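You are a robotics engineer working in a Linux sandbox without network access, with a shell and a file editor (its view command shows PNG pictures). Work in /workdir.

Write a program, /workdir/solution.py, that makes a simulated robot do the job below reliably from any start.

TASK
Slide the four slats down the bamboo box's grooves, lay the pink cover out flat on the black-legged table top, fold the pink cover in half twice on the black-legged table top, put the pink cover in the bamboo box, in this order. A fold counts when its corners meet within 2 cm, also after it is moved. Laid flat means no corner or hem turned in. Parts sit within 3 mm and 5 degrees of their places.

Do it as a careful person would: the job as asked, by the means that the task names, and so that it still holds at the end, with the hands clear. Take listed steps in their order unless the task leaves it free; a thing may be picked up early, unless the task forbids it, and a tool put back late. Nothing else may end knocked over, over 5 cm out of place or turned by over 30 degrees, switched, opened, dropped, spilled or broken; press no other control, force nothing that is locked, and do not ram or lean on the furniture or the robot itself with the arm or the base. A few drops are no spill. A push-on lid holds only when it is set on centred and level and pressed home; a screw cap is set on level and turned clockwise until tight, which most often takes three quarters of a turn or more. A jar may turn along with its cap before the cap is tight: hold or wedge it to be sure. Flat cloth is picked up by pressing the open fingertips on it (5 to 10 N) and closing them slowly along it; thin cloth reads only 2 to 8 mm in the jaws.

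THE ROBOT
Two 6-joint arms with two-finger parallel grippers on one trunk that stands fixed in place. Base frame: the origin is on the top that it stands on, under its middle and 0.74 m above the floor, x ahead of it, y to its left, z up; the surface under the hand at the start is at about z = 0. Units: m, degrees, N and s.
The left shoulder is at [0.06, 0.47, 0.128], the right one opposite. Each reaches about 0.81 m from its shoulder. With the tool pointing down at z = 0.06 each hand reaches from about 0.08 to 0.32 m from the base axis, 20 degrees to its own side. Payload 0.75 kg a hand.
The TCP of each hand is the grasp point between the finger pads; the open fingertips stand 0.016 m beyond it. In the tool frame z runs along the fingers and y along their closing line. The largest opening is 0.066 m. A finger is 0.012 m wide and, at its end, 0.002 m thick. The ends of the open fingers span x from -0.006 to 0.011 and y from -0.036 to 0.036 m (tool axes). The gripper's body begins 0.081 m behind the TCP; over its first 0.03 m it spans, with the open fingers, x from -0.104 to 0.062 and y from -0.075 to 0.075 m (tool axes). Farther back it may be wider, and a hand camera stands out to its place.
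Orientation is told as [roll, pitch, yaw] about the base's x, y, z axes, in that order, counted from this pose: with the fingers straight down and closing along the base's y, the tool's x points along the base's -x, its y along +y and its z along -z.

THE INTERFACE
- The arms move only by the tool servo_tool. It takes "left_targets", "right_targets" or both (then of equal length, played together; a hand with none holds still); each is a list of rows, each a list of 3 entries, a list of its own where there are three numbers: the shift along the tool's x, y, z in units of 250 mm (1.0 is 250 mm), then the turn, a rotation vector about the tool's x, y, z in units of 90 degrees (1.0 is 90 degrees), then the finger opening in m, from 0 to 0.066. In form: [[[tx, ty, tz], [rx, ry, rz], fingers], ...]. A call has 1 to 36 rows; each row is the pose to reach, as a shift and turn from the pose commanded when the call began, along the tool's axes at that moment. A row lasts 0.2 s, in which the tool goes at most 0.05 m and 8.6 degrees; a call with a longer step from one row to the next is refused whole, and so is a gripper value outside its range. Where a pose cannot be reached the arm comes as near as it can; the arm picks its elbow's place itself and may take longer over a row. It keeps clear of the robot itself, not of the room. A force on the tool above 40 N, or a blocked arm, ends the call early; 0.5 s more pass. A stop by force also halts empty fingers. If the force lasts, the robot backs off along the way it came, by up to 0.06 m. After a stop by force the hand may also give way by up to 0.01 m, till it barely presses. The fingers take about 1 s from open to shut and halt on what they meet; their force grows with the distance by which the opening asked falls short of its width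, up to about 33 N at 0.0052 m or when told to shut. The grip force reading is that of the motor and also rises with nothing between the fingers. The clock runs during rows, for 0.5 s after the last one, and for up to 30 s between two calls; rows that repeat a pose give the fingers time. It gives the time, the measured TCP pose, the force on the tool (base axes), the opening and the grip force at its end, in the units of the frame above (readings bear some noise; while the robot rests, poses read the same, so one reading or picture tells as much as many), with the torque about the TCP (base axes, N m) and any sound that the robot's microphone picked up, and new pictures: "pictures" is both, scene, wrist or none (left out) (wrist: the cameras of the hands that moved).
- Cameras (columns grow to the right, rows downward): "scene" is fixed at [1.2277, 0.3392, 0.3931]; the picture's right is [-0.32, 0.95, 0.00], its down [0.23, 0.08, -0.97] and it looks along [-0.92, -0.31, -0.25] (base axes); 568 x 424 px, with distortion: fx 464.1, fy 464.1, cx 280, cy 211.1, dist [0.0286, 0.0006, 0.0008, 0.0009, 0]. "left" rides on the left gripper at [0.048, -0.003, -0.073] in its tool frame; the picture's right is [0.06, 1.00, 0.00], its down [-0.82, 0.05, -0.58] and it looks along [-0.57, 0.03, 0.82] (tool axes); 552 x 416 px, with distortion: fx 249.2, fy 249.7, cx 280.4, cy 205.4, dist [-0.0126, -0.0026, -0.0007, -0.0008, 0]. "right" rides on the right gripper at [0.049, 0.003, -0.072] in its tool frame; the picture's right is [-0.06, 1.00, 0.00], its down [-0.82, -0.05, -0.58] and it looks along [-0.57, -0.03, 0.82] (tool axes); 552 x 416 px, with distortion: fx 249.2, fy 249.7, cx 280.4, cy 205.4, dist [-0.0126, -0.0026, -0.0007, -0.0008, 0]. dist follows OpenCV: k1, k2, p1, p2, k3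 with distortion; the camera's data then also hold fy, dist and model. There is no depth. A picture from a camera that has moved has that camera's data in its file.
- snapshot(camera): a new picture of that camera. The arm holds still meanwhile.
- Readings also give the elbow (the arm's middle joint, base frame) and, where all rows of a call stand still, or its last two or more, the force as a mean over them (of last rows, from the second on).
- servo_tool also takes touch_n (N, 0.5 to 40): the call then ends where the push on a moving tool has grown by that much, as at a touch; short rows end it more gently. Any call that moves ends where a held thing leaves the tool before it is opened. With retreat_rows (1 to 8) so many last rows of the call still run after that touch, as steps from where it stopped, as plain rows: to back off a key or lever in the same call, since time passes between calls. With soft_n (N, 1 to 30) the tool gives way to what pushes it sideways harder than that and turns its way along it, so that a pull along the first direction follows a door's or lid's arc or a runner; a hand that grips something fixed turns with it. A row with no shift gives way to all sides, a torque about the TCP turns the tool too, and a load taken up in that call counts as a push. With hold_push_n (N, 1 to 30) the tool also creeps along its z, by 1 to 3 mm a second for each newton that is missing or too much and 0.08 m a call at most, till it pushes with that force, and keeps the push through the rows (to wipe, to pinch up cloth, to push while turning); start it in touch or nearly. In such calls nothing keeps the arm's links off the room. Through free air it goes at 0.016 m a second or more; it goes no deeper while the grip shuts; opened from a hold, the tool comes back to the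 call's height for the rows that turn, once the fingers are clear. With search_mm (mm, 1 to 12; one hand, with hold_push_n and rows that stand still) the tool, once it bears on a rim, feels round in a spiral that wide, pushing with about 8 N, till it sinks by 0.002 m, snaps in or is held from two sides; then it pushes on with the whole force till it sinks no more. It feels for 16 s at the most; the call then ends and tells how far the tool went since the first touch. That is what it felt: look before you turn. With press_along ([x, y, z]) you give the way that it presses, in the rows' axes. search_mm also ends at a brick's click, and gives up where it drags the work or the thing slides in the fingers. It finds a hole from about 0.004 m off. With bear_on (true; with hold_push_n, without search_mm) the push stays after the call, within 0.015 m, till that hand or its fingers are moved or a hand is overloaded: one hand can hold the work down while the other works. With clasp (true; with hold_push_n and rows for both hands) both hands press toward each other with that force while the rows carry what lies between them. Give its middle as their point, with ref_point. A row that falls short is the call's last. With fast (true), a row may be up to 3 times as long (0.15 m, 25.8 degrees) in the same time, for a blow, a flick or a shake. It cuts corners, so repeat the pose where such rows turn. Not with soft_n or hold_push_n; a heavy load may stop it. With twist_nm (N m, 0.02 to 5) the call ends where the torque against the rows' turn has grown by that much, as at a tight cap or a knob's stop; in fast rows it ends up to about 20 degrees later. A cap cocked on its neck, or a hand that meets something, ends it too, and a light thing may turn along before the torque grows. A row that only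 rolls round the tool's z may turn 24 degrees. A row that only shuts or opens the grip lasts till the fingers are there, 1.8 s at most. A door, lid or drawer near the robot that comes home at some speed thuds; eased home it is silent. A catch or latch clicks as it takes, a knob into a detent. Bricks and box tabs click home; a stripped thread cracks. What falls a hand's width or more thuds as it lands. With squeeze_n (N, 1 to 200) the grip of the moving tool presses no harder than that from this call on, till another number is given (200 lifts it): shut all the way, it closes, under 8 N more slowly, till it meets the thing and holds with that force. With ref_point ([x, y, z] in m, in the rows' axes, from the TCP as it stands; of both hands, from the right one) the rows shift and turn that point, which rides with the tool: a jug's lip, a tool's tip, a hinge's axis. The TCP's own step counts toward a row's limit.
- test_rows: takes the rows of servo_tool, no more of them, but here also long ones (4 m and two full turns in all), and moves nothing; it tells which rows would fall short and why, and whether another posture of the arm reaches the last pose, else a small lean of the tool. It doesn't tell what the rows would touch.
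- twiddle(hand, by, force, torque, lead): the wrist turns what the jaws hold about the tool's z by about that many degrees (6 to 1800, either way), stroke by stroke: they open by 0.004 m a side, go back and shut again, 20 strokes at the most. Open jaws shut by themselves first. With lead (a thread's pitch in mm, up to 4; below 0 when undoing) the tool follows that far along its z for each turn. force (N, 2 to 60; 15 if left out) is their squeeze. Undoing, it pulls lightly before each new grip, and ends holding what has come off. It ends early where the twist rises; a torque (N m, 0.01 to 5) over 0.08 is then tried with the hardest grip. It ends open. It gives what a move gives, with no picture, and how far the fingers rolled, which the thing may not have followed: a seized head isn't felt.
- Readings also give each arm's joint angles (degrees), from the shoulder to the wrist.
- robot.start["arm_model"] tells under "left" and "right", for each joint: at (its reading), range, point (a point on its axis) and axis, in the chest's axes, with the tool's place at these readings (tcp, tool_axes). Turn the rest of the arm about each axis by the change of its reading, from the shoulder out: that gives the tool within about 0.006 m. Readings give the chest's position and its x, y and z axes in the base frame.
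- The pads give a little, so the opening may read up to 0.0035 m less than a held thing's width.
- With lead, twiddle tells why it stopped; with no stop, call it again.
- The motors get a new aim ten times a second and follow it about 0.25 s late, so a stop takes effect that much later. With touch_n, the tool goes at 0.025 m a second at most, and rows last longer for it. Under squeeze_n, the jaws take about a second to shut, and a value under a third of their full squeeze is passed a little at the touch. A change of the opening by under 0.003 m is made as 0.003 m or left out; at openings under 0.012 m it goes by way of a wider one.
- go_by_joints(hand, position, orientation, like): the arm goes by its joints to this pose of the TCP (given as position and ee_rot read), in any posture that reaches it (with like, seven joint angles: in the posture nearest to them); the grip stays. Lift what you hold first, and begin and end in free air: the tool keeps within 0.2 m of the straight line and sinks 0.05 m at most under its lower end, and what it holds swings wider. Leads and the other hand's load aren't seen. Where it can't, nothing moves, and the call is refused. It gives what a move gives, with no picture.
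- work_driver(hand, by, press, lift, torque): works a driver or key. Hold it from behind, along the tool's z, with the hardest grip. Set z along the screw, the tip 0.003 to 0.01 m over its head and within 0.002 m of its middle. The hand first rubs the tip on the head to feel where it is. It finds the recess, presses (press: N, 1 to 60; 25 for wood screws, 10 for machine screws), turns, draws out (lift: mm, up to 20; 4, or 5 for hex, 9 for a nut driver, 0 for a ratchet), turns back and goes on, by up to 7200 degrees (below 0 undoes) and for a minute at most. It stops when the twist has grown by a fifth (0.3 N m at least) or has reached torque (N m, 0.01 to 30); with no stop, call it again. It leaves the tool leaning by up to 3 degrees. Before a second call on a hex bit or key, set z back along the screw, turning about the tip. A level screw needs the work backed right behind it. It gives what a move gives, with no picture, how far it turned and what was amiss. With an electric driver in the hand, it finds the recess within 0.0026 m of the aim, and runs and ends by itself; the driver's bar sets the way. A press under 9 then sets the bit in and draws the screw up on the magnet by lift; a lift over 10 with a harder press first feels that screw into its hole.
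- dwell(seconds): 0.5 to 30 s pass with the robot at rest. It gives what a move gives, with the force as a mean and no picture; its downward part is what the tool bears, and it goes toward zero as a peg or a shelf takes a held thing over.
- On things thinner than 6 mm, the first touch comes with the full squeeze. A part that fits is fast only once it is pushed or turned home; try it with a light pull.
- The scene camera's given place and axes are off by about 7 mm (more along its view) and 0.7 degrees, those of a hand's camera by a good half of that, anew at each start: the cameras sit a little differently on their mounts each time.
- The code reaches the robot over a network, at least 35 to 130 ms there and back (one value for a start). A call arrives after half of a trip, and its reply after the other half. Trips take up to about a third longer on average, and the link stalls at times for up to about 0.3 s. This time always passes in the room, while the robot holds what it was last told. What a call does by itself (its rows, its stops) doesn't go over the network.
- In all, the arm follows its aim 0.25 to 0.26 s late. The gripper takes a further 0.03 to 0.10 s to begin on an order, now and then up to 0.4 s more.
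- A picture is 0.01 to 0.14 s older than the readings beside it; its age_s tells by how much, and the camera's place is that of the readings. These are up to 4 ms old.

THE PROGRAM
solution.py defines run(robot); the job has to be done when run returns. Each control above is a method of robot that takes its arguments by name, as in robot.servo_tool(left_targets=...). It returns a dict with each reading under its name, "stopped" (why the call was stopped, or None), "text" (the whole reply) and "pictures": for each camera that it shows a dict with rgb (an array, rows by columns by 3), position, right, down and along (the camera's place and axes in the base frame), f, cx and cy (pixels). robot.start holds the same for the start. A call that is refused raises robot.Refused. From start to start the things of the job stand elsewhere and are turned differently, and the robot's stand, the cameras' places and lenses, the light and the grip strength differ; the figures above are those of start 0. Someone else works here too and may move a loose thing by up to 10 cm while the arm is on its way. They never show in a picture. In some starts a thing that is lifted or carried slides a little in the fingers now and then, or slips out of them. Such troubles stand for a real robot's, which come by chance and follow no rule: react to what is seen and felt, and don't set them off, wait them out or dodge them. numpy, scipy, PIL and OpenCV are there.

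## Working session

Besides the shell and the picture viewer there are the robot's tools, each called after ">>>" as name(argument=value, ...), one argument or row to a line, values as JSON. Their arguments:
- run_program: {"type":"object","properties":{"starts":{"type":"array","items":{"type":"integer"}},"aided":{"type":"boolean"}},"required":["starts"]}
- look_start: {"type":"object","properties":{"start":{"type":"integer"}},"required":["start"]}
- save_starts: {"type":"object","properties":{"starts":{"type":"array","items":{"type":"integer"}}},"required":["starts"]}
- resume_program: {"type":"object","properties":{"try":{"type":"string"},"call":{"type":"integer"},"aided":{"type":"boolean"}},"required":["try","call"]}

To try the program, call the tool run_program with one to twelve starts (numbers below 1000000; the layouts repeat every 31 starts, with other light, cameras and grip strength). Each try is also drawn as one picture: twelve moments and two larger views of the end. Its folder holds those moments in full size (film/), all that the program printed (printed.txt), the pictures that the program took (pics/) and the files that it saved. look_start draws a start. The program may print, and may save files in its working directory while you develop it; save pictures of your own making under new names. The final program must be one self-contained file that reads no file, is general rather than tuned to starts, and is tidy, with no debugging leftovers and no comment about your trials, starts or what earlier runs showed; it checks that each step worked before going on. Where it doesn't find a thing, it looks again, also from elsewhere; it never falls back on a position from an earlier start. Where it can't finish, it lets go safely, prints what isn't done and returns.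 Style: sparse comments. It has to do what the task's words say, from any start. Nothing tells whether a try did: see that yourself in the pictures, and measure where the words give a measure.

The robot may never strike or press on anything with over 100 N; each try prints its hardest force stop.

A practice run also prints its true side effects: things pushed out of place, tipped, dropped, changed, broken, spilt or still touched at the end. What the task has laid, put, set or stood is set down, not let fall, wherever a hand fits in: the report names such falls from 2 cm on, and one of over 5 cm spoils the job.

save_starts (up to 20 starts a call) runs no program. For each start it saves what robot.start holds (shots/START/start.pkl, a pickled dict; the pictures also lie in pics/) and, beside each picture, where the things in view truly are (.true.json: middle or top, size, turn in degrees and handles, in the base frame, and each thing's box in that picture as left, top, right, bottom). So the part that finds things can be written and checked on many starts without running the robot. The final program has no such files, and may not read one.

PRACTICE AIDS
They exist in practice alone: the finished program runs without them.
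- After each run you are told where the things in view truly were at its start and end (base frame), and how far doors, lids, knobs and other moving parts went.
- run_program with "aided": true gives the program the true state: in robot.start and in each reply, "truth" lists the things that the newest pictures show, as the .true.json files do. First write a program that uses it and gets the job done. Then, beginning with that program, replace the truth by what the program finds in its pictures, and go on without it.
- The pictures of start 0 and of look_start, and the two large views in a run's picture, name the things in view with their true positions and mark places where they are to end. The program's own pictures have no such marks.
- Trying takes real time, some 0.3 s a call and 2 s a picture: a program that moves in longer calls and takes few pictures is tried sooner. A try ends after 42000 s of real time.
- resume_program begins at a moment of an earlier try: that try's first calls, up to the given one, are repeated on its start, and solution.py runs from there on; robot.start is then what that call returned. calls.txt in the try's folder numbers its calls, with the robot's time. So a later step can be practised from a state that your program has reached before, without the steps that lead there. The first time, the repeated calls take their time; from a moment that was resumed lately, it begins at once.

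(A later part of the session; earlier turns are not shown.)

```bash
cd /workdir && cat src/50_sight.py src/60_cloth.py src/90_main.py
```

```text
# ---------------------------------------------------------------- the cover in pictures

SIDE, HEM, EMPTY = 0.376, 0.011, 0.0022


def flat(p):
    return np.array([p[0], p[1], 0.0])


def tints(view):
    """Per pixel, how much bluer than the wood it is and how much paler than the cover's pink."""
    colour = np.log(view.image + 8)
    red, blue = colour[..., 0] - colour[..., 1], colour[..., 2] - colour[..., 1]
    lit = view.image[..., 0] > 0.45 * np.median(view.image[..., 0][view.hidden < 0.5])
    clear = lit & (view.hidden < 0.5)
    wood = clear & (np.abs(blue - np.percentile(blue[clear], 25)) < 0.06)
    blue = (blue - np.median(blue[wood])) * lit
    pink = clear & (blue > 0.14) & (red > np.median(red[wood]) + 0.02)
    pale = (np.median(red[pink]) if pink.sum() > 200 else 1.0) - red
    return np.dstack([blue, pale]).astype(np.float32)


def largest(mask, weights):
    """The connected part of a mask that holds the most weight, with its holes filled."""
    count, labels = cv2.connectedComponents(mask.astype(np.uint8), connectivity=4)
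    best = np.bincount(labels.ravel(), (weights * mask).ravel(), count).argmax()
    contours, _ = cv2.findContours(((labels == best) & (mask > 0)).astype(np.uint8), cv2.RETR_EXTERNAL, cv2.CHAIN_APPROX_NONE)
    return cv2.drawContours(np.zeros(mask.shape, np.uint8), contours, -1, 1, -1)


class Cover:
    """The cover from above, pieced together from several views as if it lay at height z."""
    CELL, STEP, ORIGIN, SIZE = 0.00125, 0.0025, np.array([-0.05, -0.62, 0.0]), (600, 880)

    def __init__(self, views, z):
        self.z, cells = z, np.dstack([*np.indices(self.SIZE), np.zeros(self.SIZE)])
        points = self.ORIGIN + self.CELL * cells + z * UP
        nearest, tint = np.full(self.SIZE, np.inf), np.zeros((*self.SIZE, 2), np.float32)
        for view in views:
            uv, distance = view.pixels(points), np.linalg.norm(points - view.T[:3, 3], axis=2)
            better = view.inside(uv) & (sample(view.hidden, uv) < 0.01) & (distance < nearest)
            nearest[better], tint[better] = distance[better], sample(tints(view), uv)[better]
        cloth = tint[..., 0] > 0.12
        self.pink = cv2.morphologyEx((cloth & (tint[..., 1] < 0.11)).astype(np.uint8), cv2.MORPH_OPEN, disc(2))
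        self.white = (cloth & (tint[..., 1] >= 0.11)).astype(np.uint8)
        cloth = cv2.morphologyEx(cloth * cv2.dilate(self.pink, disc(24)), cv2.MORPH_OPEN, disc(1))
        self.mask = largest(cv2.morphologyEx(cloth, cv2.MORPH_CLOSE, disc(2)), self.pink)
        self.area = self.mask.sum() * self.CELL ** 2
        self.found = (self.mask & self.pink).sum() * self.CELL ** 2 > 0.004
        if self.found:
            self.outline = self.trace(self.mask)
            self.middle = self.ORIGIN + self.CELL * cells[self.mask > 0].mean(0)
            self.inward = np.cross(UP, np.roll(self.outline, -4, 0) - np.roll(self.outline, 4, 0))
            self.inward /= np.linalg.norm(self.inward, axis=1, keepdims=True) + 1e-9
            self.hem = sum(self.read(self.white, self.outline + k * self.inward) for k in (0.003, 0.005, 0.007, 0.009)) > 1.5
            self.unseen = self.read(np.isinf(nearest), self.outline - 0.005 * self.inward) > 0.5

    def read(self, image, points):
        cells = (np.reshape(points, (1, -1, 3)) - self.ORIGIN) / self.CELL
        return sample(image.astype(np.float32), cells[..., 1::-1])[0]

    def trace(self, mask):
        """Evenly spaced points round a mask, counterclockwise."""
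        contour = max(cv2.findContours(mask, cv2.RETR_EXTERNAL, cv2.CHAIN_APPROX_NONE)[0], key=len)[:, 0, ::-1]
        P = self.ORIGIN + self.CELL * np.c_[contour, np.zeros(len(contour))]
        P = sum(np.roll(P, k, 0) for k in range(-2, 3)) / 5
        P = P[::int(np.sign(np.cross(P, np.roll(P, -1, 0))[:, 2].sum()))]
        s = np.r_[0, np.cumsum(np.linalg.norm(np.diff(P, axis=0), axis=1))]
        return np.column_stack([np.interp(np.arange(0, s[-1], self.STEP), s, p) for p in P.T])

    def run(self, start, first, last):
        """Indices of the outline from first to last metres past a start."""
        return (start + np.arange(round(min(first, last) / self.STEP), round(max(first, last) / self.STEP) + 1)) % len(self.outline)

    def tips(self):
        """The outline's convex bends, as index -> degrees."""
        P = self.outline
        before, after = P - np.roll(P, 10, 0), np.roll(P, -10, 0) - P
        bend = np.degrees(np.arctan2(np.cross(before, after)[:, 2], (before * after).sum(1)))
        return {i: bend[i] for i in np.flatnonzero(bend > 45) if bend[self.run(i, -0.03, 0.03)].argmax() == 12}

    def line(self, indices):
        """A point on this piece of the outline and its inward normal."""
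        P = self.outline[indices]
        along = np.linalg.svd(P - P.mean(0))[2][0]
        return P.mean(0), np.cross(UP, along * np.sign(along @ (P[-1] - P[0])))

    def corners(self, outline=None):
        """Near left, near right, far right and far left corner of the oblong that holds all layers."""
        P = self.outline if outline is None else outline
        yaw = wrap(cv2.minAreaRect(1000 * self.outline[:, :2].astype(np.float32))[2], 90)
        corners = []
        for k in range(4):
            F = turn(yaw=yaw + 90 * k + 90)
            local = carry(inv(F), P)
            near = local[np.linalg.norm(local - local[local.sum(1).argmax()], axis=1) < 0.045]
            corners.append(carry(F, np.percentile(near, 90, axis=0)))
        return np.array(corners)

    def face(self):
        """The corners of the top layer's pink, inside its hem."""
        return self.corners(self.trace(largest(self.pink, self.mask)))

    def rim(self, point, inward):
        """The outermost place of the outline in line with this point."""
        d = self.outline - point
        d = d[(np.abs(d @ np.cross(UP, inward)) < 0.012) & (np.abs(d @ inward) < 0.03)]
        return point + inward * ((d @ inward).min() + 0.001 if len(d) else 0.0)
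# ---------------------------------------------------------------- the cover

def leaning(p, yaw, *leans):
    """Shut fingertips at p, the hand leaning toward each level vector by its length in degrees."""
    T = tool((0, 0, 0), yaw) @ shift(z=-TIP)
    for lean in leans:
        T = pose(R=rot(np.cross(UP, np.radians(lean)))) @ T
    return pose(p) @ T


def reaching(arm, p, yaw, lean=np.zeros(3), need=8):
    """The same, leaning toward the shoulder as much more as the reach takes."""
    home = unit(flat(arm.shoulder - p))
    for extra in np.arange(0, 50, 1.5):
        T = leaning(p, yaw, lean + extra * home)
        if arm.margin(T) > need:
            break
    return T


CAP = {0: 0, 1: 3, 2: 6, 4: 20}


class Bite:
    """One fingertip pins the cloth while the other comes in along the table and gathers up its edge."""
    # layers to take (0: just the top one of several) -> opening, depth from the edge, push
    KINDS = {0: (0.03, 0.042, 6), 1: (0.044, 0.035, 6), 2: (0.054, 0.043, 8), 4: (OPEN, 0.058, 10)}

    def __init__(self, arm, edge, inward, yaw, layers, tilt=0.0):
        self.arm, self.inward, self.layers = arm, inward, layers
        self.width, self.depth, self.push = self.KINDS[layers]
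        self.pin = flat(edge) + self.depth * inward + (0.003 * layers or 0.01) * UP
        self.yaw = wrap(yaw + wrap(heading(inward) + 90 - yaw, 180))
        self.side = np.cross(UP, inward) * np.sign(np.cross(UP, inward) @ (arm.shoulder - self.pin))
        for self.tilt in np.arange(tilt, 46, 1.5):
            self.start = self.at(self.width)
            self.margin = min(map(arm.margin, (self.start, self.at(0.005), shift(z=0.03) @ self.start)))
            if self.margin > 6:
                break

    def at(self, width):
        """The pose at this opening; the hand leans more as it shuts, to keep the outer fingertip down."""
        lean = min(CAP[self.layers], math.degrees(0.003 * self.layers / width))
        T = leaning(self.pin, self.yaw, self.tilt * self.side, -lean * self.inward)
        return T @ shift(y=-np.sign(T[:3, 1] @ self.inward) * width / 2)

    def left_behind(self, view):
        """Whether a layer still lies where the edge was taken up."""
        spots = flat(self.pin) - np.outer(np.linspace(0.005, self.depth - 0.018, 6), self.inward) + 0.005 * UP
        uv = view.pixels(spots)[None]
        cloth = sample(tints(view), uv)[0, :, 0] > 0.17
        log('LEFT', self.arm.name, np.round(sample(tints(view), uv)[0, :, 0], 2), sample(view.hidden, uv)[0].astype(int)); im = view.rgb[..., ::-1].copy(); [cv2.circle(im, tuple(u), 2, (0, 255, 0), 1) for u in uv[0].astype(int).tolist()]; show('left', im)  #D
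        return cloth.mean() > 0.4


class Cloth:
    """Spreads the cover in the lane between the box and the rack, folds it there and stows it."""
    NEAR = 0.125

    def __init__(self, rig, site):
        self.rig, self.site = rig, site
        self.giver, self.taker = site.nearest['rack'], site.nearest['box']
        self.lane = (site.places['box'] + site.places['rack'])[1, 3] / 2
        self.lays = 0

    def look(self, z=0.004, tag=''):
        rig, views = self.rig, []
        for x, height, tilt in ((0.31, 0.37, 16), (0.24, 0.37, 25), (0.38, 0.3, 12), (0.31, 0.26, -12)):
            rig.move({a: tool((x, self.lane + 0.25 * a.side, height), -90 * a.side, -tilt) for a in rig.arms}, grip=OPEN, hold=2)
            views += [rig.look(a) for a in rig.arms]
            cover = Cover(views, z)
            if cover.found and cover.unseen.sum() < 3:
                break
        if not cover.found:
            raise Failed('the cover was not found')
        seen(tag, cover, views, self)  #D
        return cover

    def make_room(self):
        """Slides the empty rack a little aside if the cover would not lie flat between it and the box."""
        rig, arm, side = self.rig, self.giver, self.giver.side
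        rack = self.site.places['rack'] @ turn(yaw=180 * (self.site.places['rack'][0, 0] < 0))
        square = np.array([(1, 1, 0), (1, -1, 0), (-1, 1, 0), (-1, -1, 0)])
        edge = (side * carry(rack, square * [*RACK_HALF, 0])[:, 1]).min()
        wall = (side * carry(self.site.places['box'], square * BOX_HALF)[:, 1]).max()
        need = min(0.035, SIDE + 0.06 - (edge - wall))
        log('ROOM', r1([edge * 1e3, wall * 1e3, need * 1e3]))  #D
        if need > 0.008:
            spot = rack @ shift(-side * 0.035 * np.clip(heading(rack[:3, 0]) / 10, -1, 1), -side * (RACK_HALF[1] + 0.015), 0.012)
            T = spot @ leaning((0, 0, 0), 0)
            rig.move({arm: [shift(z=0.1) @ T, T]}, grip=0.0)
            rig.move({arm: shift(y=side * (0.017 + need)) @ T}, step=0.008)
            rig.move({arm: [shift(y=side * need) @ T, shift(y=side * need, z=0.1) @ T]})
            edge += need
        self.lane = side * min((edge + wall) / 2, wall + SIDE / 2 + 0.035)

    def pinch(self, bites):
        """Takes the cover up a little way; with several layers, checks that none has stayed down."""
        rig, arms = self.rig, [b.arm for b in bites]
        above = {b.arm: shift(z=0.014) @ b.start for b in bites}
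        rig.move({a: [shift(z=0.04) @ T, T] for a, T in above.items()}, grip={b.arm: b.width for b in bites})
        rig.settle(above, 0.002, tries=3)
        rig.move({b.arm: shift(z=0.001) @ b.start for b in bites}, step=0.004)
        shut = np.clip((np.arange(15) - 4) / 9, 0, 1)
        plans = {b.arm: [(b.at(b.width + (0.005 - b.width) * s) @ inv(b.start) @ b.arm.aim, b.width * (1 - g), b.arm.lean, b.arm.goal)
                         for s, g in zip(shut[1:], shut)] for b in bites}
        if not rig.play(plans, 0.0, dict(hold_push_n=bites[0].push)):
            rig.grip({a: 0.0 for a in arms})
        log('PINCH', [(b.arm.name, b.arm.width, round(b.tilt), round(b.margin), r1((carry(b.arm.pose, (0, 0, TIP)) - b.pin) * 1e3)) for b in bites])  #D

        def lifted(z, inward):
            return {b.arm: reaching(b.arm, flat(b.pin) + inward * b.inward + z * UP, b.yaw, b.tilt * b.side) for b in bites}

        if min(a.width for a in arms) > EMPTY:
            if bites[0].layers < 2:
                return True
            self.follow([lifted(0.03, 0), lifted(0.065, 0.018)], step=0.015, hold=1)
            if not any([b.left_behind(rig.look(b.arm)) for b in bites]):
                return True
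        rig.move(lifted(0.018, -0.004), step=0.012, trust=0)
        self.release({b.arm: -b.inward for b in bites}, 0.03)
        return False

    def follow(self, goals, **options):
        """Carries the cover along a path of poses for each hand."""
        log('margins', [[round(a.margin(g[a])) for g in goals] for a in goals[0]])  #D
        self.rig.move({a: [g[a] for g in goals] for a in goals[0]}, trust=0, **options)
        if min(a.width for a in goals[0]) < EMPTY or self.rig.stopped not in (None, 'out of reach'):
            raise Slipped

    def release(self, ways, width=0.024):
        """Opens a little and rises away along these level vectors, which lets the gathered edge drop open."""
        self.rig.grip({a: [0.013, width, width] for a in ways})
        self.rig.move({a: [pose(0.008 * u + 0.015 * UP) @ a.goal, pose(0.02 * u + 0.04 * UP) @ a.goal, shift(z=0.07) @ a.goal]
                       for a, u in ways.items()}, step=0.012, trust=0)

    def both(self, middle, half, yaw=0.0, tilt=0.0, lean=0.0):
        """Poses in which the two hands hold a hem taut and level."""
        F = pose(middle) @ turn(yaw=yaw)
        return {a: F @ shift(y=half * a.side) @ turn(pitch=lean) @ leaning((0, 0, 0), -90 * a.side, (0, tilt * a.side, 0))
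                for a in self.rig.arms}

    def hems(self, cover, layered):
        """Pairs of bites on one hem, the most promising first, with half their span and how far that is off centre."""
        options, tips = [], cover.tips()
        for i, j in itertools.permutations(tips, 2):
            length = (j - i) % len(cover.outline) * cover.STEP
            if not 0.16 < length < SIDE + 0.08:
                continue
            merit = 4 * cover.hem[cover.run(i, 0, length)].mean() - 12 * max(0, abs(length - SIDE) - 0.015)
            merit -= 3 * sum(tips[k] > 70 for k in cover.run(i, 0.04, length - 0.04) if k in tips)
            spots, whole = [], length > 0.24
            for k, way in ((i, 1), (j, -1)):
                clean = 65 < tips[k] < 110 and cover.hem[cover.run(k, -0.03, 0.03)].mean() > 0.9
                inset = 0.015 + 0.015 * layered if clean else 0.07 if whole else 0.025
                point, inward = cover.line(cover.run(k, way * max(0.01, inset - 0.03), way * (inset + 0.04)))
                along = way * np.cross(inward, UP)
                edge = point + along * (inset - along @ (point - cover.outline[k]))
                merit += 0.5 * clean + cover.hem[cover.run(k, way * (inset - 0.015), way * (inset + 0.015))].mean()
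                spots.append((edge, inward, inset))
            for sense in (1, -1):
                left, right = spots[::sense]
                span = left[0] - right[0] + 0.04 * (left[1] - right[1])
                tilt = np.clip(270 * (0.245 - np.linalg.norm(span)), 0, 30)
                if np.linalg.norm(span) > 0.13 and unit(span)[1] > -0.2:
                    bites = [Bite(a, edge, inward, heading(sense * inward) - 90 * a.side, 0 if layered else 1, tilt)
                             for a, (edge, inward, _) in zip(self.rig.arms, (left, right))]
                    if all(b.margin > 6 and self.roomy(b) for b in bites):
                        cost = sum(b.tilt for b in bites) / 100 - unit(span)[1] - 0.1 * sense - merit
                        apart = SIDE - left[2] - right[2] if whole else np.linalg.norm(span)
                        options.append((cost, bites, apart / 2, 0.7 * (right[2] - left[2])))
        options.sort(key=lambda o: o[0])
        log('HEMS', [(round(-m, 2), [r1(b.pin[:2] * 1e3) + [round(b.yaw)] for b in bs], round(h, 3)) for m, bs, h, _ in options[:3]])  #D
        return [o[1:] for o in options]

    def roomy(self, bite):
        """Whether the open fingers keep off the box and the robot's trunk."""
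        points = carry(bite.start, [(0, y * (bite.width / 2 + 0.025), 0) for y in (-1, 1)])
        inside = np.abs(carry(inv(self.site.places['box']), points)[:, :2]).max(1) < BOX_HALF + 0.008
        return not inside.any() and np.linalg.norm(bite.pin[:2]) > 0.12

    def lay(self, bites, half, aside):
        """Hangs the cover up by one hem and trails it out along the lane."""
        y, least = self.lane + aside, 270 * (0.245 - 2 * half)
        self.follow([{b.arm: reaching(b.arm, b.pin + 0.045 * UP, b.yaw, b.tilt * b.side) for b in bites}], step=0.02)
        x = (bites[0].pin[0] + bites[1].pin[0]) / 2
        self.follow([self.both((0.4 * x + 0.07, y, 0.23), half - 0.002, 0, max(20, least)), self.both((0.08, y, 0.37), half, 0, 32)], hold=3, step=0.03)
        peek(self.rig, 'hang')  #D
        path = [self.both((x, y, z), half, 0, max(tilt, least), lean) for x, z, tilt, lean in
                ((0.12, 0.345, 30, 0), (0.22, 0.27, 25, 0), (0.34, 0.15, 12, 3), (0.44, 0.05, 3, 3), (0.49, 0.016, 0, 3))]
        self.follow(path[:2], step=0.025)
        self.follow(path[2:], step=0.02, hold=1)
        log('LAID', [(a.width, r1((a.pose - a.goal)[:3, 3] * 1e3)) for a in self.rig.arms])  #D
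        self.release({a: np.array([0.5, 0, 0]) for a in self.rig.arms}, 0.03)

    def is_flat(self, cover):
        c = cover.corners()
        edges = np.roll(c, -1, 0) - c
        sides = np.linalg.norm(edges, axis=1)
        dent = (np.cross(edges[:, None] / sides[:, None, None], cover.outline - c[:, None])[..., 2]).min(0).max()
        distances = np.linalg.norm(cover.outline[:, None] - c, axis=2)
        turned_in = (cover.read(cover.white, cover.outline + 0.028 * cover.inward) > 0.5) & (distances.min(1) > 0.03)
        log('FLAT', r1(sides * 1e3), round(cover.area / SIDE ** 2, 3), r1(dent * 1e3), r1(distances.min(0).max() * 1e3), int((~cover.hem).sum()), int(turned_in.sum()), r1(heading(edges[1] - edges[3])))  #D
        return (sides.min() > SIDE - 0.014 and cover.area > 0.965 * SIDE ** 2 and dent < 0.013
                and distances.min(0).max() < 0.008 and (~cover.hem).sum() < 10 and turned_in.sum() < 4)

    def is_folded(self, cover, folds):
        c, face = cover.corners(), cover.face()
        sides = np.linalg.norm(np.roll(c, -1, 0) - c, axis=1)
        log('FOLDED', folds, r1(sides * 1e3), round(cover.area / (sides[::2].mean() * sides[1::2].mean()), 3), np.round((face - c)[:, :2] * 1e3).astype(int).tolist())  #D
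        return abs(cover.area * 2 ** folds / SIDE ** 2 - 1.05) < 0.25

    def spread(self, cover):
        options = self.hems(cover, self.lays > 0 and cover.area < 0.65 * SIDE ** 2)
        if not options:
            raise Failed('no hem of the cover can be taken')
        if self.pinch(options[0][0]):
            self.lays += 1
            self.lay(*options[0])

    def land(self, path, way):
        """Follows a path slowly, making up on its last leg for how far the hands lag or sag before it."""
        self.follow(path[:-1], step=0.015, hold=1)
        misses = {a: (a.pose - a.goal)[:3, 3] for a in path[-1]}
        across = np.cross(UP, way)
        drift = np.mean(list(misses.values()), 0) @ across
        self.follow([{a: pose(across * (misses[a] @ across - drift) - misses[a]) @ T for a, T in path[-1].items()}], step=0.01, hold=1)
        log('DOWN', [(a.width, r1(misses[a] * 1e3), r1((a.pose - T)[:3, 3] * 1e3)) for a, T in path[-1].items()])  #D

    def fold(self, cover, layers):
        """Both hands bring the far edge onto the near one.

        The outer layer falls short in the second fold, so the first one is set a little aside to share that out."""
        insets, tilt, short, aside = ((0.015, 0.015), 0, 0.003, 0.009) if layers == 1 else ((0.024, 0.024), 27, 0.0, 0.0)
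        c = cover.corners()
        far, near = unit(c[3] - c[2]), unit(c[0] - c[1])
        back, out = np.cross(UP, far), np.cross(near, UP)
        bites = [Bite(a, cover.rim(p - inset * a.side * far, back), back, -90 * a.side, layers, tilt)
                 for a, p, inset in zip(self.rig.arms, (c[3], c[2]), insets)]
        if not self.pinch(bites):
            return False
        start, half = flat(bites[0].pin + bites[1].pin) / 2, np.linalg.norm(bites[0].pin - bites[1].pin) / 2 + 0.001
        end = (c[0] + c[1]) / 2 + (bites[0].depth + short) * out + aside * near
        path = [self.both(start + s * (end - start) + (z + 0.012 * s * (layers - 1)) * UP, half, heading(s * (out + back) - back), tilt, -lean)
                for s, z, lean in ((0, 0.03, 0), (0.08, 0.07, 0), (0.25, 0.125, 0), (0.5, 0.15, 0), (0.72, 0.125, 10),
                                   (0.87, 0.075, 15), (0.94, 0.04, 17), (1, 0.02, 17))]
        self.follow(path[layers - 1:4], step=0.025)
        self.land(path[4:], out)
        peek(self.rig, 'down%d' % layers)  #D
        self.release({a: -out for a in self.rig.arms})
        return True

    def turn_strip(self, cover):
        """Presses on both ends of the once folded cover and slides it round to lie lengthwise."""
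        rig, c = self.rig, cover.corners()
        along = max(c[0] + c[3] - c[1] - c[2], c[0] + c[1] - c[2] - c[3], key=np.linalg.norm)
        start, yaw, goal = c.mean(0), heading(along) - 90, np.array([self.NEAR + SIDE / 2, -0.035, 0])

        def at(s, z):
            F = pose(start + s * (goal - start)) @ turn(yaw=yaw + s * wrap(90 - yaw))
            return {a: reaching(a, carry(F, (-0.04 * a.side, 0.138 * a.side, z)), heading(F[:3, 0]) - 90 * a.side) for a in rig.arms}

        rig.move({a: [at(0, 0.06)[a], at(0, 0.02)[a]] for a in rig.arms}, grip=0.0)
        rig.move(at(0, 0.008), step=0.004)
        rig.move({a: [at(s, 0.008)[a] for s in np.clip(np.arange(-2, 31) / 30, 0, 1)] for a in rig.arms}, trust=0, hold_push_n=5)
        rig.move({a: shift(z=0.06) @ a.goal for a in rig.arms}, step=0.015)

    def stow(self, cover):
        """One hand takes all four corners, and trails the folded cover into the box along its diagonal."""
        rig, arm, c = self.rig, self.taker, cover.corners()
        out = unit(unit(c[0] - c[1]) + unit(c[2] - c[1]))
        rig.move({self.giver: self.site.rest(self.giver), arm: vantage(self.site.places['box'][:3, 3], 90, 10, 0.3)}, hold=2)
        self.site.sight(arm, 'box')
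        bite = Bite(arm, c[1], out, 135, 4)
        if not self.pinch([bite]):
            return False
        pin = flat(bite.pin)
        self.follow([{arm: reaching(arm, pin + s * out + z * UP, bite.yaw)} for s, z in ((0.06, 0.15), (0.11, 0.23), (0.11, 0.3))], step=0.018)
        peek(rig, 'shang')  #D
        box = self.site.places['box']
        way = max(((box @ turn(yaw=45 + 90 * k))[:3, 0] for k in range(4)), key=lambda v: v @ out)
        yaw, end = bite.yaw + wrap(heading(way) - heading(out)), box[:3, 3] + FLOOR * UP + (bite.depth - SIDE / 8 ** 0.5) * way
        path = [{arm: reaching(arm, end + s * way + z * UP, yaw, -lean * way)} for s, z, lean in
                ((0.17, 0.295, 0), (0.205, 0.235, 0), (0.15, 0.19, 0), (0.08, 0.125, 5), (0.025, 0.06, 8), (0, 0.028, 8))]
        self.follow(path[:1], step=0.025, hold=4)
        self.follow(path[1:2], step=0.02, hold=3)
        self.follow(path[2:], step=0.012, hold=1)
        self.release({arm: -0.3 * way}, 0.03)
        rig.move({arm: vantage(box[:3, 3] + [0.02, 0, 0], 0, 5, 0.33)}, grip=OPEN, hold=2)
        peek(rig, 'end', ('scene', 'right'))  #D
        return True

    def let_go(self):
        """Sets down what the hands still hold."""
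        holding = [a for a in self.rig.arms if a.opening == 0 and a.width > EMPTY]
        if holding:
            self.rig.move({a: shift(z=0.05 - a.pose[2, 3]) @ a.pose for a in holding}, step=0.02)
        self.release({a: np.zeros(3) for a in self.rig.arms}, 0.03)

    def run(self, folds=0):
        if not folds: self.make_room()  #D
        for attempt in range(14):
            cover = self.look((0.004, 0.009, 0.018)[folds], ('flat%d' % self.lays, 'fold1', 'fold2')[folds])
            if folds and not self.is_folded(cover, folds):
                folds = 0
            c = cover.corners()
            try:
                if folds == 0 and not self.is_flat(cover):
                    self.spread(cover)
                elif folds == 1 and np.linalg.norm(c[0] - c[1]) > np.linalg.norm(c[1] - c[2]):
                    self.turn_strip(cover)
                elif folds < 2:
                    folds += self.fold(cover, folds + 1)
                elif self.stow(cover):
                    return
            except Slipped:
                log('SLIPPED', self.rig.stopped, [a.width for a in self.rig.arms])  #D
                self.let_go()
        raise Failed('the cover is not folded and in the box')
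def run(robot):
    rig = Rig(robot)
    site = Site(rig)
    site.survey()
    Slats(rig, site).run()
```

```bash
cd /workdir && cat src/35_survey.py src/38_stray.py; cat exp/full.py exp/h0.py dev/build.sh dev/resume.py dev/hook.py
```

```text
# ---------------------------------------------------------------- finding the box and the rack

def vantage(target, yaw, pitch, distance, roll=0.0):
    """The pose from which a hand's camera has the target just clear of the fingertips."""
    T = tool((0, 0, 0), yaw, pitch, roll)
    return pose(target - carry(T, np.array([0.048, 0, -0.073]) + distance * np.array([-0.375, 0, 0.927]))) @ T


class Site:
    """Where the box and the rack stand and what they hold."""
    PERIOD = {'box': 90, 'rack': 180}

    def __init__(self, rig):
        self.rig = rig
        self.places, self.nearest, self.fits = {}, {}, []
        self.walls, self.slots = [], [0, 1, 2, 3]

    def shape(self, name):
        return box_shape(self.walls) if name == 'box' else rack_shape(self.slots)

    def rest(self, arm):
        return tool((0.3, 0.38 * arm.side, 0.24))

    def find(self):
        rig = self.rig
        for x, y, yaw in ((0.32, 0.3, 0), (0.32, 0.2, 20), (0.32, 0.35, -30), (0.45, 0.33, 0), (0.25, 0.45, 0), (0.22, 0.2, 40)):
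            rig.move({a: vantage((x, y * a.side, 0), yaw * a.side, 12, 0.36) for a in rig.arms}, grip=OPEN, hold=2)
            for arm in rig.arms:
                if arm in self.nearest.values():
                    continue
                view = rig.look(arm)
                fits = {n: search(view, self.shape(n), p, 8, 4) for n, p in self.PERIOD.items() if n not in self.places}
                log('find', {n: (round(float(f.score), 2), f.count, len(f.shape.P)) for n, f in fits.items()})  #D
                name = max(fits, key=lambda n: fits[n].quality)
                if fits[name].score > 0.7 and fits[name].quality > 0.55:
                    self.places[name], self.nearest[name] = on_table(fits[name].T), arm
                    self.fits.append((name, fits[name]))
            if len(self.places) == 2:
                return calibrate(rig.arms, self.fits, self.places)
        raise Failed('the %s was not found' % ' and the '.join(n for n in self.PERIOD if n not in self.places))

    def lessons(self, arm, name):
        return sum(fit.view.arm is arm and key.startswith(name) for key, fit in self.fits)

    def learn(self, arm, name, mm, degrees):
        """Adds one picture of a thing to the calibration."""
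        view, T, shape = self.rig.look(arm), self.places[name], self.shape(name)
        known = self.lessons(arm, name) > 1
        fit = best_fit(view, shape, T, view.doubt(T, mm, degrees if known else 1.5 * degrees), tries=25)
        if fit.score < 0.6:
            found = search(view, shape, self.PERIOD[name], mm, degrees, heading(T[:3, 0]))
            if found.score > 0.7 and found.quality > 0.5:
                fit = found
                if np.linalg.norm(gap(T, fit.T)[:3]) > (0.025 if known else 0.06):
                    earlier = '%s %d' % (name, len(self.places))
                    self.fits = [(earlier if key == name else key, f) for key, f in self.fits]
                    self.places[earlier], self.places[name] = T, on_table(fit.T)
        e = gap(view.hand, T @ inv(fit.T) @ view.hand)  #D
        log('learn', arm.name, name, round(fit.score, 2), fit.count, r1(e[:3] * 1e3), np.round(np.degrees(e[3:]), 2))  #D
        if fit.score > (0.64 if known else 0.68) and fit.quality > 0.45:
            self.fits.append((name, fit))
            calibrate(self.rig.arms, self.fits, self.places)

    def sight(self, arm, name):
        """Fits a thing in a new picture, following it if it has been moved."""
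        view, T, shape = self.rig.look(arm), self.places[name], self.shape(name)
        fit = best_fit(view, shape, T, view.doubt(T, 2, 0.5) + spread((3, 3, 0), (0, 0, 1.2)), 0.72, 6)
        if fit.quality < 0.5:
            found = search(view, shape, self.PERIOD[name], 2, 0.6, heading(T[:3, 0]))
            log('search', name, round(fit.quality, 2), round(found.quality, 2), r1(gap(T, found.T)[:3] * 1e3))  #D
            if found.quality > max(0.45, fit.quality + 0.1):
                fit = found
        e = gap(self.places[name], fit.T)  #D
        log('sight', arm.name, name, round(fit.score, 2), fit.count, round(fit.quality, 2), r1(e[:3] * 1e3), np.round(np.degrees(e[3:]), 2))  #D
        show(name, draw(fit))  #D
        if fit.quality > 0.45:
            self.places[name] = on_table(fit.T)
        return fit

    def survey(self):
        """Views both things from many sides, which calibrates the arms against the table and each other."""
        rig = self.rig
        self.find()
        tour = ((0, 0, 0, 0.3), (25, 15, -15, 0.3), (70, 10, 0, 0.28), (90, 0, 15, 0.26), (20, 22, 22, 0.27),
                (-60, 5, 0, 0.3), (-15, -15, -15, 0.26))
        for k, (yaw, pitch, roll, distance) in enumerate(2 * tour):
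            goals = {arm: vantage(self.places[name][:3, 3], yaw * arm.side, pitch, distance, roll * arm.side)
                     for name, arm in self.nearest.items() if k < len(tour) or self.lessons(arm, name) < 6}
            goals = {a: T for a, T in goals.items() if a.margin(T) > 3}
            if goals:
                rig.move(goals, hold=2)
            for name, arm in self.nearest.items():
                if arm in goals:
                    self.learn(arm, name, 5, 2)
        rig.move({a: self.rest(a) for a in rig.arms})
        for name, other in self.nearest.items():
            arm = rig.other(other)
            for x, yaw, pitch in ((0.32, -90, -30), (0.22, -65, -25), (0.36, -110, -20), (0.28, -80, -35), (0.34, -100, -28)):
                if self.lessons(arm, name) < 3:
                    rig.move({arm: tool((x, 0.02 * arm.side, 0.22), yaw * arm.side, pitch)}, hold=2)
                    self.learn(arm, name, 14, 1.2)
            rig.move({arm: self.rest(arm)})
        for k, (name, fit) in enumerate(self.fits):
            again = Fit(fit.view, fit.shape, self.places[name], fit.view.doubt(self.places[name], 2, 0.5))
            self.fits[k] = name, max(fit, again, key=lambda f: f.score)
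        calibrate(rig.arms, self.fits, self.places)
        log('chi', [round(f.chi) for n, f in self.fits])  #D
        for a in rig.arms: log(a.name, r1(np.degrees(a.offsets)), r1(a.base[:3] * 1e3), np.round(np.degrees(a.base[3:]), 2), r1(a.mount[:3] * 1e3), np.round(np.degrees(a.mount[3:]), 2))  #D
        for n, T in self.places.items(): log(n, r1(T[:2, 3] * 1e3), round(heading(T[:3, 0]), 2))  #D


# ---------------------------------------------------------------- a slat that has fallen

def slat_evidence(view, site):
    """Per pixel +1 where it has a slat's hue, -1 where it has another, 0 where nothing can be told."""
    R, G, B = cv2.GaussianBlur(view.image, (0, 0), 0.8).transpose(2, 0, 1)
    hue = np.degrees(np.arctan2(math.sqrt(3) * (G - B), 2 * R - G - B))
    vivid = (R - B > 0.2 * R + 2) & (view.hidden < 0.5)
    ground = view.ground(np.indices((view.width, view.height)).T.reshape(-1, 2)).reshape(view.height, view.width, 3)
    near = (np.abs(ground[..., :2] - [0.3, -0.05]) < [0.38, 0.58]).all(2)
    weight = np.linalg.norm(ground - view.T[:3, 3], axis=2) ** 3 * (vivid & near)
    for name in site.PERIOD:
        weight *= np.abs(carry(inv(site.places[name]), ground)[..., :2]).max(2) > 0.15
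    counts = np.histogram(hue, 40, (18, 38), weights=weight)[0]
    redder = 18.25 + np.convolve(counts, np.hanning(9), 'same').argmax() / 2 - hue
    slat = cv2.morphologyEx((vivid & near & (redder > 4.5) & (redder < 19)).astype(np.uint8), cv2.MORPH_OPEN, disc(1))
    unknown = view.hidden.copy()
    corners = np.array(list(itertools.product((-1, 1), repeat=3))) * (SLAT / 2 + 0.003)
    for T in [site.places['box'] @ wall_pose(k) for k in site.walls] + [site.places['rack'] @ slot_pose(k) for k in site.slots]:
        if carry(inv(view.T) @ T, corners)[:, 2].min() > 0.02:
            cv2.fillConvexPoly(unknown, cv2.convexHull(view.pixels(carry(T, corners)).astype(np.int32)), 1)
    return (2.0 * slat - 1).astype(np.float32) * (1 - unknown)


class Stray:
    """The pose of a loose slat whose silhouette best fills what these views show in its hue."""

    def __init__(self, views, site):
        self.views, self.maps = views, [cv2.GaussianBlur(slat_evidence(v, site), (0, 0), 1) for v in views]
        rng = np.random.default_rng(0)
        k = np.arange(160)
        self.spots = np.c_[(k + 0.5) / 160 - 0.5, 0 * k, (k * 0.618034) % 1 - 0.5] * SLAT
        blobs = [v.ground(np.argwhere(cv2.erode(m, disc(1)) > 0.5)[:, ::-1], 0.02) for v, m in zip(views, self.maps) if m.max() > 0.99]
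        blobs = np.vstack(blobs + [np.zeros((1, 3))])
        n = 6000
        guesses = np.c_[blobs[rng.integers(len(blobs), size=n), :2], rng.uniform(0.003, 0.06, n),
                        rng.uniform(0, 180, n), rng.normal(0, 7, n), rng.uniform(0, 180, n)]
        for scale in np.geomspace(1, 0.04, 14):
            guesses = guesses[np.argsort(-self.rate(guesses)[0])[:40]]
            guesses = np.vstack([guesses, np.repeat(guesses, 15, 0) + scale * rng.normal(size=(600, 6)) * [0.015, 0.015, 0.01, 20, 5, 8]])
        best = guesses[:10].mean(0) if np.ptp(guesses[:10, 3:], axis=0).max() < 20 else guesses[0]
        self.T = pose(best[:3]) @ turn(*best[3:])
        self.support = self.rate(best[None])[1][:, 0]

    def rate(self, guesses):
        """For rows of x, y, z, roll, pitch, yaw: the evidence that each covers, and its mean in each view."""
        roll, pitch, yaw = np.radians(guesses[:, 3:]).T
        along = np.c_[np.cos(yaw) * np.cos(pitch), np.sin(yaw) * np.cos(pitch), -np.sin(pitch)]
        level = np.c_[-np.sin(yaw), np.cos(yaw), 0 * yaw]
        normal = np.cos(roll)[:, None] * level + np.sin(roll)[:, None] * np.cross(along, level)
        across = np.cross(along, normal)
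        points = guesses[:, None, :3] + self.spots[:, :1] * along[:, None] + self.spots[:, 2:] * across[:, None]
        total, means = 0, []
        for view, evidence in zip(self.views, self.maps):
            ray = points - view.T[:3, 3]
            size = (np.abs(ray @ normal[..., None]) + SLAT[1] / SLAT[2] * np.abs(ray @ across[..., None]))[..., 0]
            found = sample(evidence, view.pixels(points), cv2.BORDER_CONSTANT)
            total = total + (found * size / np.linalg.norm(ray, axis=2) ** 3).mean(1)
            means.append(found.mean(1))
        lowest = points[..., 2].min(1)
        return total - 100 * np.maximum(0.001 - lowest, 0) - 100 * np.maximum(lowest - 0.066, 0), np.array(means)


def run(robot):
    rig = Rig(robot); site = Site(rig); site.survey()
    Slats(rig, site).run(); mark('slats', rig, site)
    Cloth(rig, site).run()
def slip(rig, arm, path, frac):
    n = 4 + int(frac * 9)
    rig.move({arm: path}, grip=[0.0] * n + [0.009])
    rig.grip({arm: [0.009, 0.03, 0.03]})
    log('DROP', arm.name, r1(arm.pose[:3, 3] * 1e3))
    rig.move({arm: shift(z=0.26 - arm.pose[2, 3]) @ arm.pose}, grip=OPEN)

def gather(rig, site, k, at):
    arm = site.nearest['rack'] if at[1] > -0.1 else site.nearest['box']
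    rig.move({rig.other(arm): site.rest(rig.other(arm))}, grip=OPEN)
    for yaw, pitch, roll in ((0, 5, 0), (-90, -25, 0), (-45, -10, 20), (0, -20, -20)):
        T = vantage(flat(at), yaw * arm.side, pitch, 0.36, roll * arm.side)
        log('VIEW', k, round(arm.margin(T)))
        if arm.margin(T) > 3:
            rig.move({arm: T}, hold=2); show('v%d' % k, rig.look(arm).rgb[..., ::-1])
    mark('drop%d' % k, rig, site)
    rig.move({arm: site.rest(arm)})

def run(robot):
    rig = Rig(robot); site = Site(rig); site.survey(); mark('survey', rig, site)
    rng = np.random.default_rng(int(abs(robot.start['pictures']['scene']['position'][0]) * 1e5))
    S = Slats(rig, site); giver, taker = S.giver, S.taker
    box = site.places['box']
    sides = sorted(range(4), key=lambda k: giver.side * (box @ wall_pose(k))[1, 3])
    for k in range(3):
        S.draw_out(); S.rehearse(sides[rng.integers(4)])
        if k < 2:
            spot = shift(0.3, 0.07 * taker.side, 0.16) @ turn(yaw=90 * giver.side)
            slip(rig, giver, [shift(0.3, 0.14 * giver.side, 0.16) @ turn(yaw=45 * giver.side) @ S.GIVE, spot @ S.GIVE], (-0.45 + 0.4 * rng.random(), 0.1 + 0.6 * rng.random())[1 - k])
            at = giver.pose[:3, 3] - 0.06 * unit(flat(giver.pose[:3, 2] - 0.01 * giver.pose[:3, 0]))
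            at = (giver.pose @ inv(S.GIVE))[:3, 3]
        else:
            S.pass_over(); slip(rig, taker, [S.at(0.12), S.at(S.RIM + 0.02)], rng.random() - 0.2); at = taker.pose[:3, 3]
        gather(rig, site, k, at)
#!/bin/bash
# build.sh [final | extra.py]
cd /workdir
if [ "$1" = final ]; then cat src/*.py | grep -v '#D$' > solution.py
else cat src/*.py $1 dev/hook.py > solution.py; fi
python3 -m py_compile solution.py; cat src/*.py dev/hook.py > dev/lib.py
"""resume.py RUN MARK exp.py : builds solution.py that restores the mark and calls go(rig, site, extra) of exp.py"""
import sys,pickle,base64,subprocess
run,m,exp=sys.argv[1:4]
st=pickle.load(open(f'/workdir/runs/{run}/marks.pkl','rb'))[m]
open('/tmp/extra.py','w').write(open(exp).read()+f'''
import pickle as _p, base64 as _b
_ST = _p.loads(_b.b64decode({base64.b64encode(pickle.dumps(st))!r}))
_BASE = {st['call']}
def run(robot):
    rig, site = restore(robot, _ST)
    go(rig, site, _ST['extra'])
''')
subprocess.run(['/workdir/dev/build.sh','/tmp/extra.py']); print('try',run,'call',st['call'])
import pickle as _pk, time as _tm
_LOG = []; _DBG = []
def r1(v): return [round(float(x), 1) for x in np.ravel(v)]
def log(*a):
    _DBG.append(' '.join(str(x) for x in a))
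def show(name, im):
    cv2.imwrite(f'd_{len(_LOG):03d}_{name}.png', im)
def draw(fit, k=1):
    v = fit.view
    im = cv2.resize(v.rgb[..., ::-1], None, fx=k, fy=k, interpolation=cv2.INTER_CUBIC)
    ok = fit.shape.visible(carry(inv(fit.T), v.T[:3, 3]))
    for u in v.pixels(carry(fit.T, fit.shape.P[ok])): cv2.circle(im, tuple(int(round(x)) for x in (u + .5) * k - .5), 0 if k < 3 else 1, (255, 255, 0), -1)
    return im
def truth(name):
    for kind, kw, rep in _LOG[::-1]:
        t = [x for x in rep.get('truth', []) if x['name'] == name and 'top' not in x]
        if t or rep.get('pictures'): return t
    return []
class _Rec:
    def __init__(s, robot):
        s.r = robot; s.start = robot.start; s.Refused = robot.Refused; _LOG.append(('start', {}, dict(robot.start)))
    def __getattr__(s, n):
        def f(**kw):
            rep = getattr(s.r, n)(**kw); _LOG.append((n, kw, dict(rep)))
            if n == 'snapshot': log('  snap', len(_LOG) - 1, kw['camera'])
            return rep
        return f
_run = run
def run(robot):
    t0 = _tm.time()
    try: _run(_Rec(robot))
    except Exception:
        import traceback; log(traceback.format_exc()); print(traceback.format_exc()[-120:])
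    finally:
        log('real time', round(_tm.time() - t0), 'cpu', round(_tm.process_time()))
        open('dbg.txt', 'w').write('\n'.join(_DBG) + '\n')
        for n, kw, rep in _LOG:
            if rep.get('pictures'): rep['pictures'] = {c: dict(p, rgb=cv2.imencode('.png', np.asarray(p['rgb']))[1]) for c, p in rep['pictures'].items()}
        _pk.dump(_LOG, open('log.pkl', 'wb'))
_MARKS = {}
_BASE = globals().get('_BASE', 0)
def mark(name, rig, site, **extra):
    arms = {a.name: dict(a.__dict__) for a in rig.arms}
    _MARKS[name] = dict(call=_BASE + len(_LOG) - 1, arms=arms, places=dict(site.places), walls=list(site.walls), slots=list(site.slots),
                        nearest={n: a.name for n, a in site.nearest.items()}, extra=extra)
    log('MARK', name, _MARKS[name]['call'])
    _pk.dump(_MARKS, open('marks.pkl', 'wb'))
def restore(robot, st):
    rig = Rig.__new__(Rig); rig.robot = robot; rig.stopped = None
    for n, d in st['arms'].items():
        a = Arm.__new__(Arm); a.__dict__.update(d); setattr(rig, n, a)
    rig.arms = [rig.left, rig.right]
    site = Site(rig); site.places = dict(st['places']); site.walls = list(st['walls']); site.slots = list(st['slots'])
    site.nearest = {n: getattr(rig, a) for n, a in st['nearest'].items()}
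    return rig, site
def cloth_truth(tag=''):
    t = truth('pink cover')
    if t:
        log('TRUE', tag, (np.array(t[0]['own_corners']) * 1e3).round().astype(int).tolist(), t[0]['lies_open'], t[0]['top_z'], {k: v for k, v in t[0].items() if k not in ('name', 'centre', 'corners', 'own_corners', 'lies_open', 'top_z', 'box')})
        return np.array(t[0]['own_corners'])
def film(rig, tag, cams=('scene',)):
    for c in cams[::-1]:
        p = rig.robot.snapshot(camera=c)['pictures'][c]
        show(tag + '_' + c, np.asarray(p['rgb'])[..., 2::-1])
    return cloth_truth(tag)
def peek(rig, tag, cams=('scene',)):
    return film(rig, tag, cams)
def top_view(cover, views, z=0.005, box=(0.06, 0.56, -0.31, 0.21), res=0.00125):
    X, Y = np.meshgrid(np.arange(box[0], box[1], res), np.arange(box[2], box[3], res), indexing='ij')
    G = np.stack([X, Y, 0 * X + z], -1); im = np.zeros(G.shape, np.uint8); near = np.full(X.shape, np.inf)
    for v in views:
        uv, d = v.pixels(G), np.linalg.norm(G - v.T[:3, 3], axis=2)
        ok = v.inside(uv) & (sample(v.hidden, uv) < 0.01) & (d < near)
        near[ok] = d[ok]; im[ok] = sample(v.rgb, uv)[ok][:, ::-1]
    px = lambda p: (int(round((p[1] - box[2]) / res)), int(round((p[0] - box[0]) / res)))
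    for p, h in zip(cover.outline[::2], cover.hem[::2]): cv2.circle(im, px(p), 0, (0, 160, 0) if h else (0, 0, 255), -1)
    return im, px
def seen(tag, cover, views, cloth):
    im, px = top_view(cover, views, cover.z); c = cover.corners()
    if tag == 'fold1' and np.linalg.norm(c[0] - c[1]) < np.linalg.norm(c[1] - c[2]): tag = 'turned'
    t = cloth_truth(tag)
    log('SEEN', tag, len(views), (cover.corners()[:, :2] * 1e3).round().astype(int).tolist(), (cover.face()[:, :2] * 1e3).round().astype(int).tolist())
    if t is not None:
        for p in t: cv2.circle(im, px(p), 3, (255, 0, 0), 1)
    show('top_' + tag, im[::-1, ::-1].copy())
    mark(tag, cloth.rig, cloth.site, lane=cloth.lane)
def stray_seen(S, rig, site):
    out = []
    for v, m in zip(S.views, S.maps):
        im = v.rgb[..., ::-1].copy(); im[m > 0.5] = im[m > 0.5] // 2 + [0, 100, 0]; im[np.abs(m) < 0.05] //= 2
        for u in v.pixels(carry(S.T, slat_shape(v, S.T).P)): cv2.circle(im, tuple(u.round().astype(int).tolist()), 1, (255, 255, 0), -1)
        out.append(im[:300, 60:500])
    show('stray', np.hstack(out[:4]))
    ts = sorted(truth('side slat'), key=lambda t: np.linalg.norm(S.T[:3, 3] - t['centre']))[:1]
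    log('CLOSE', S.support.round(2), r1(S.T[:3, 3] * 1e3), [(r1((S.T[:3, 3] - t['centre']) * 1e3), round(wrap(heading(S.T[:3, 0]) - t['yaw'], 180), 1), round(abs(wrap(math.degrees(math.acos(S.T[2, 2])), 180))), round(abs(wrap(t['tilt'], 180)))) for t in ts])
    mark('stray%d' % len(_MARKS), rig, site)
```

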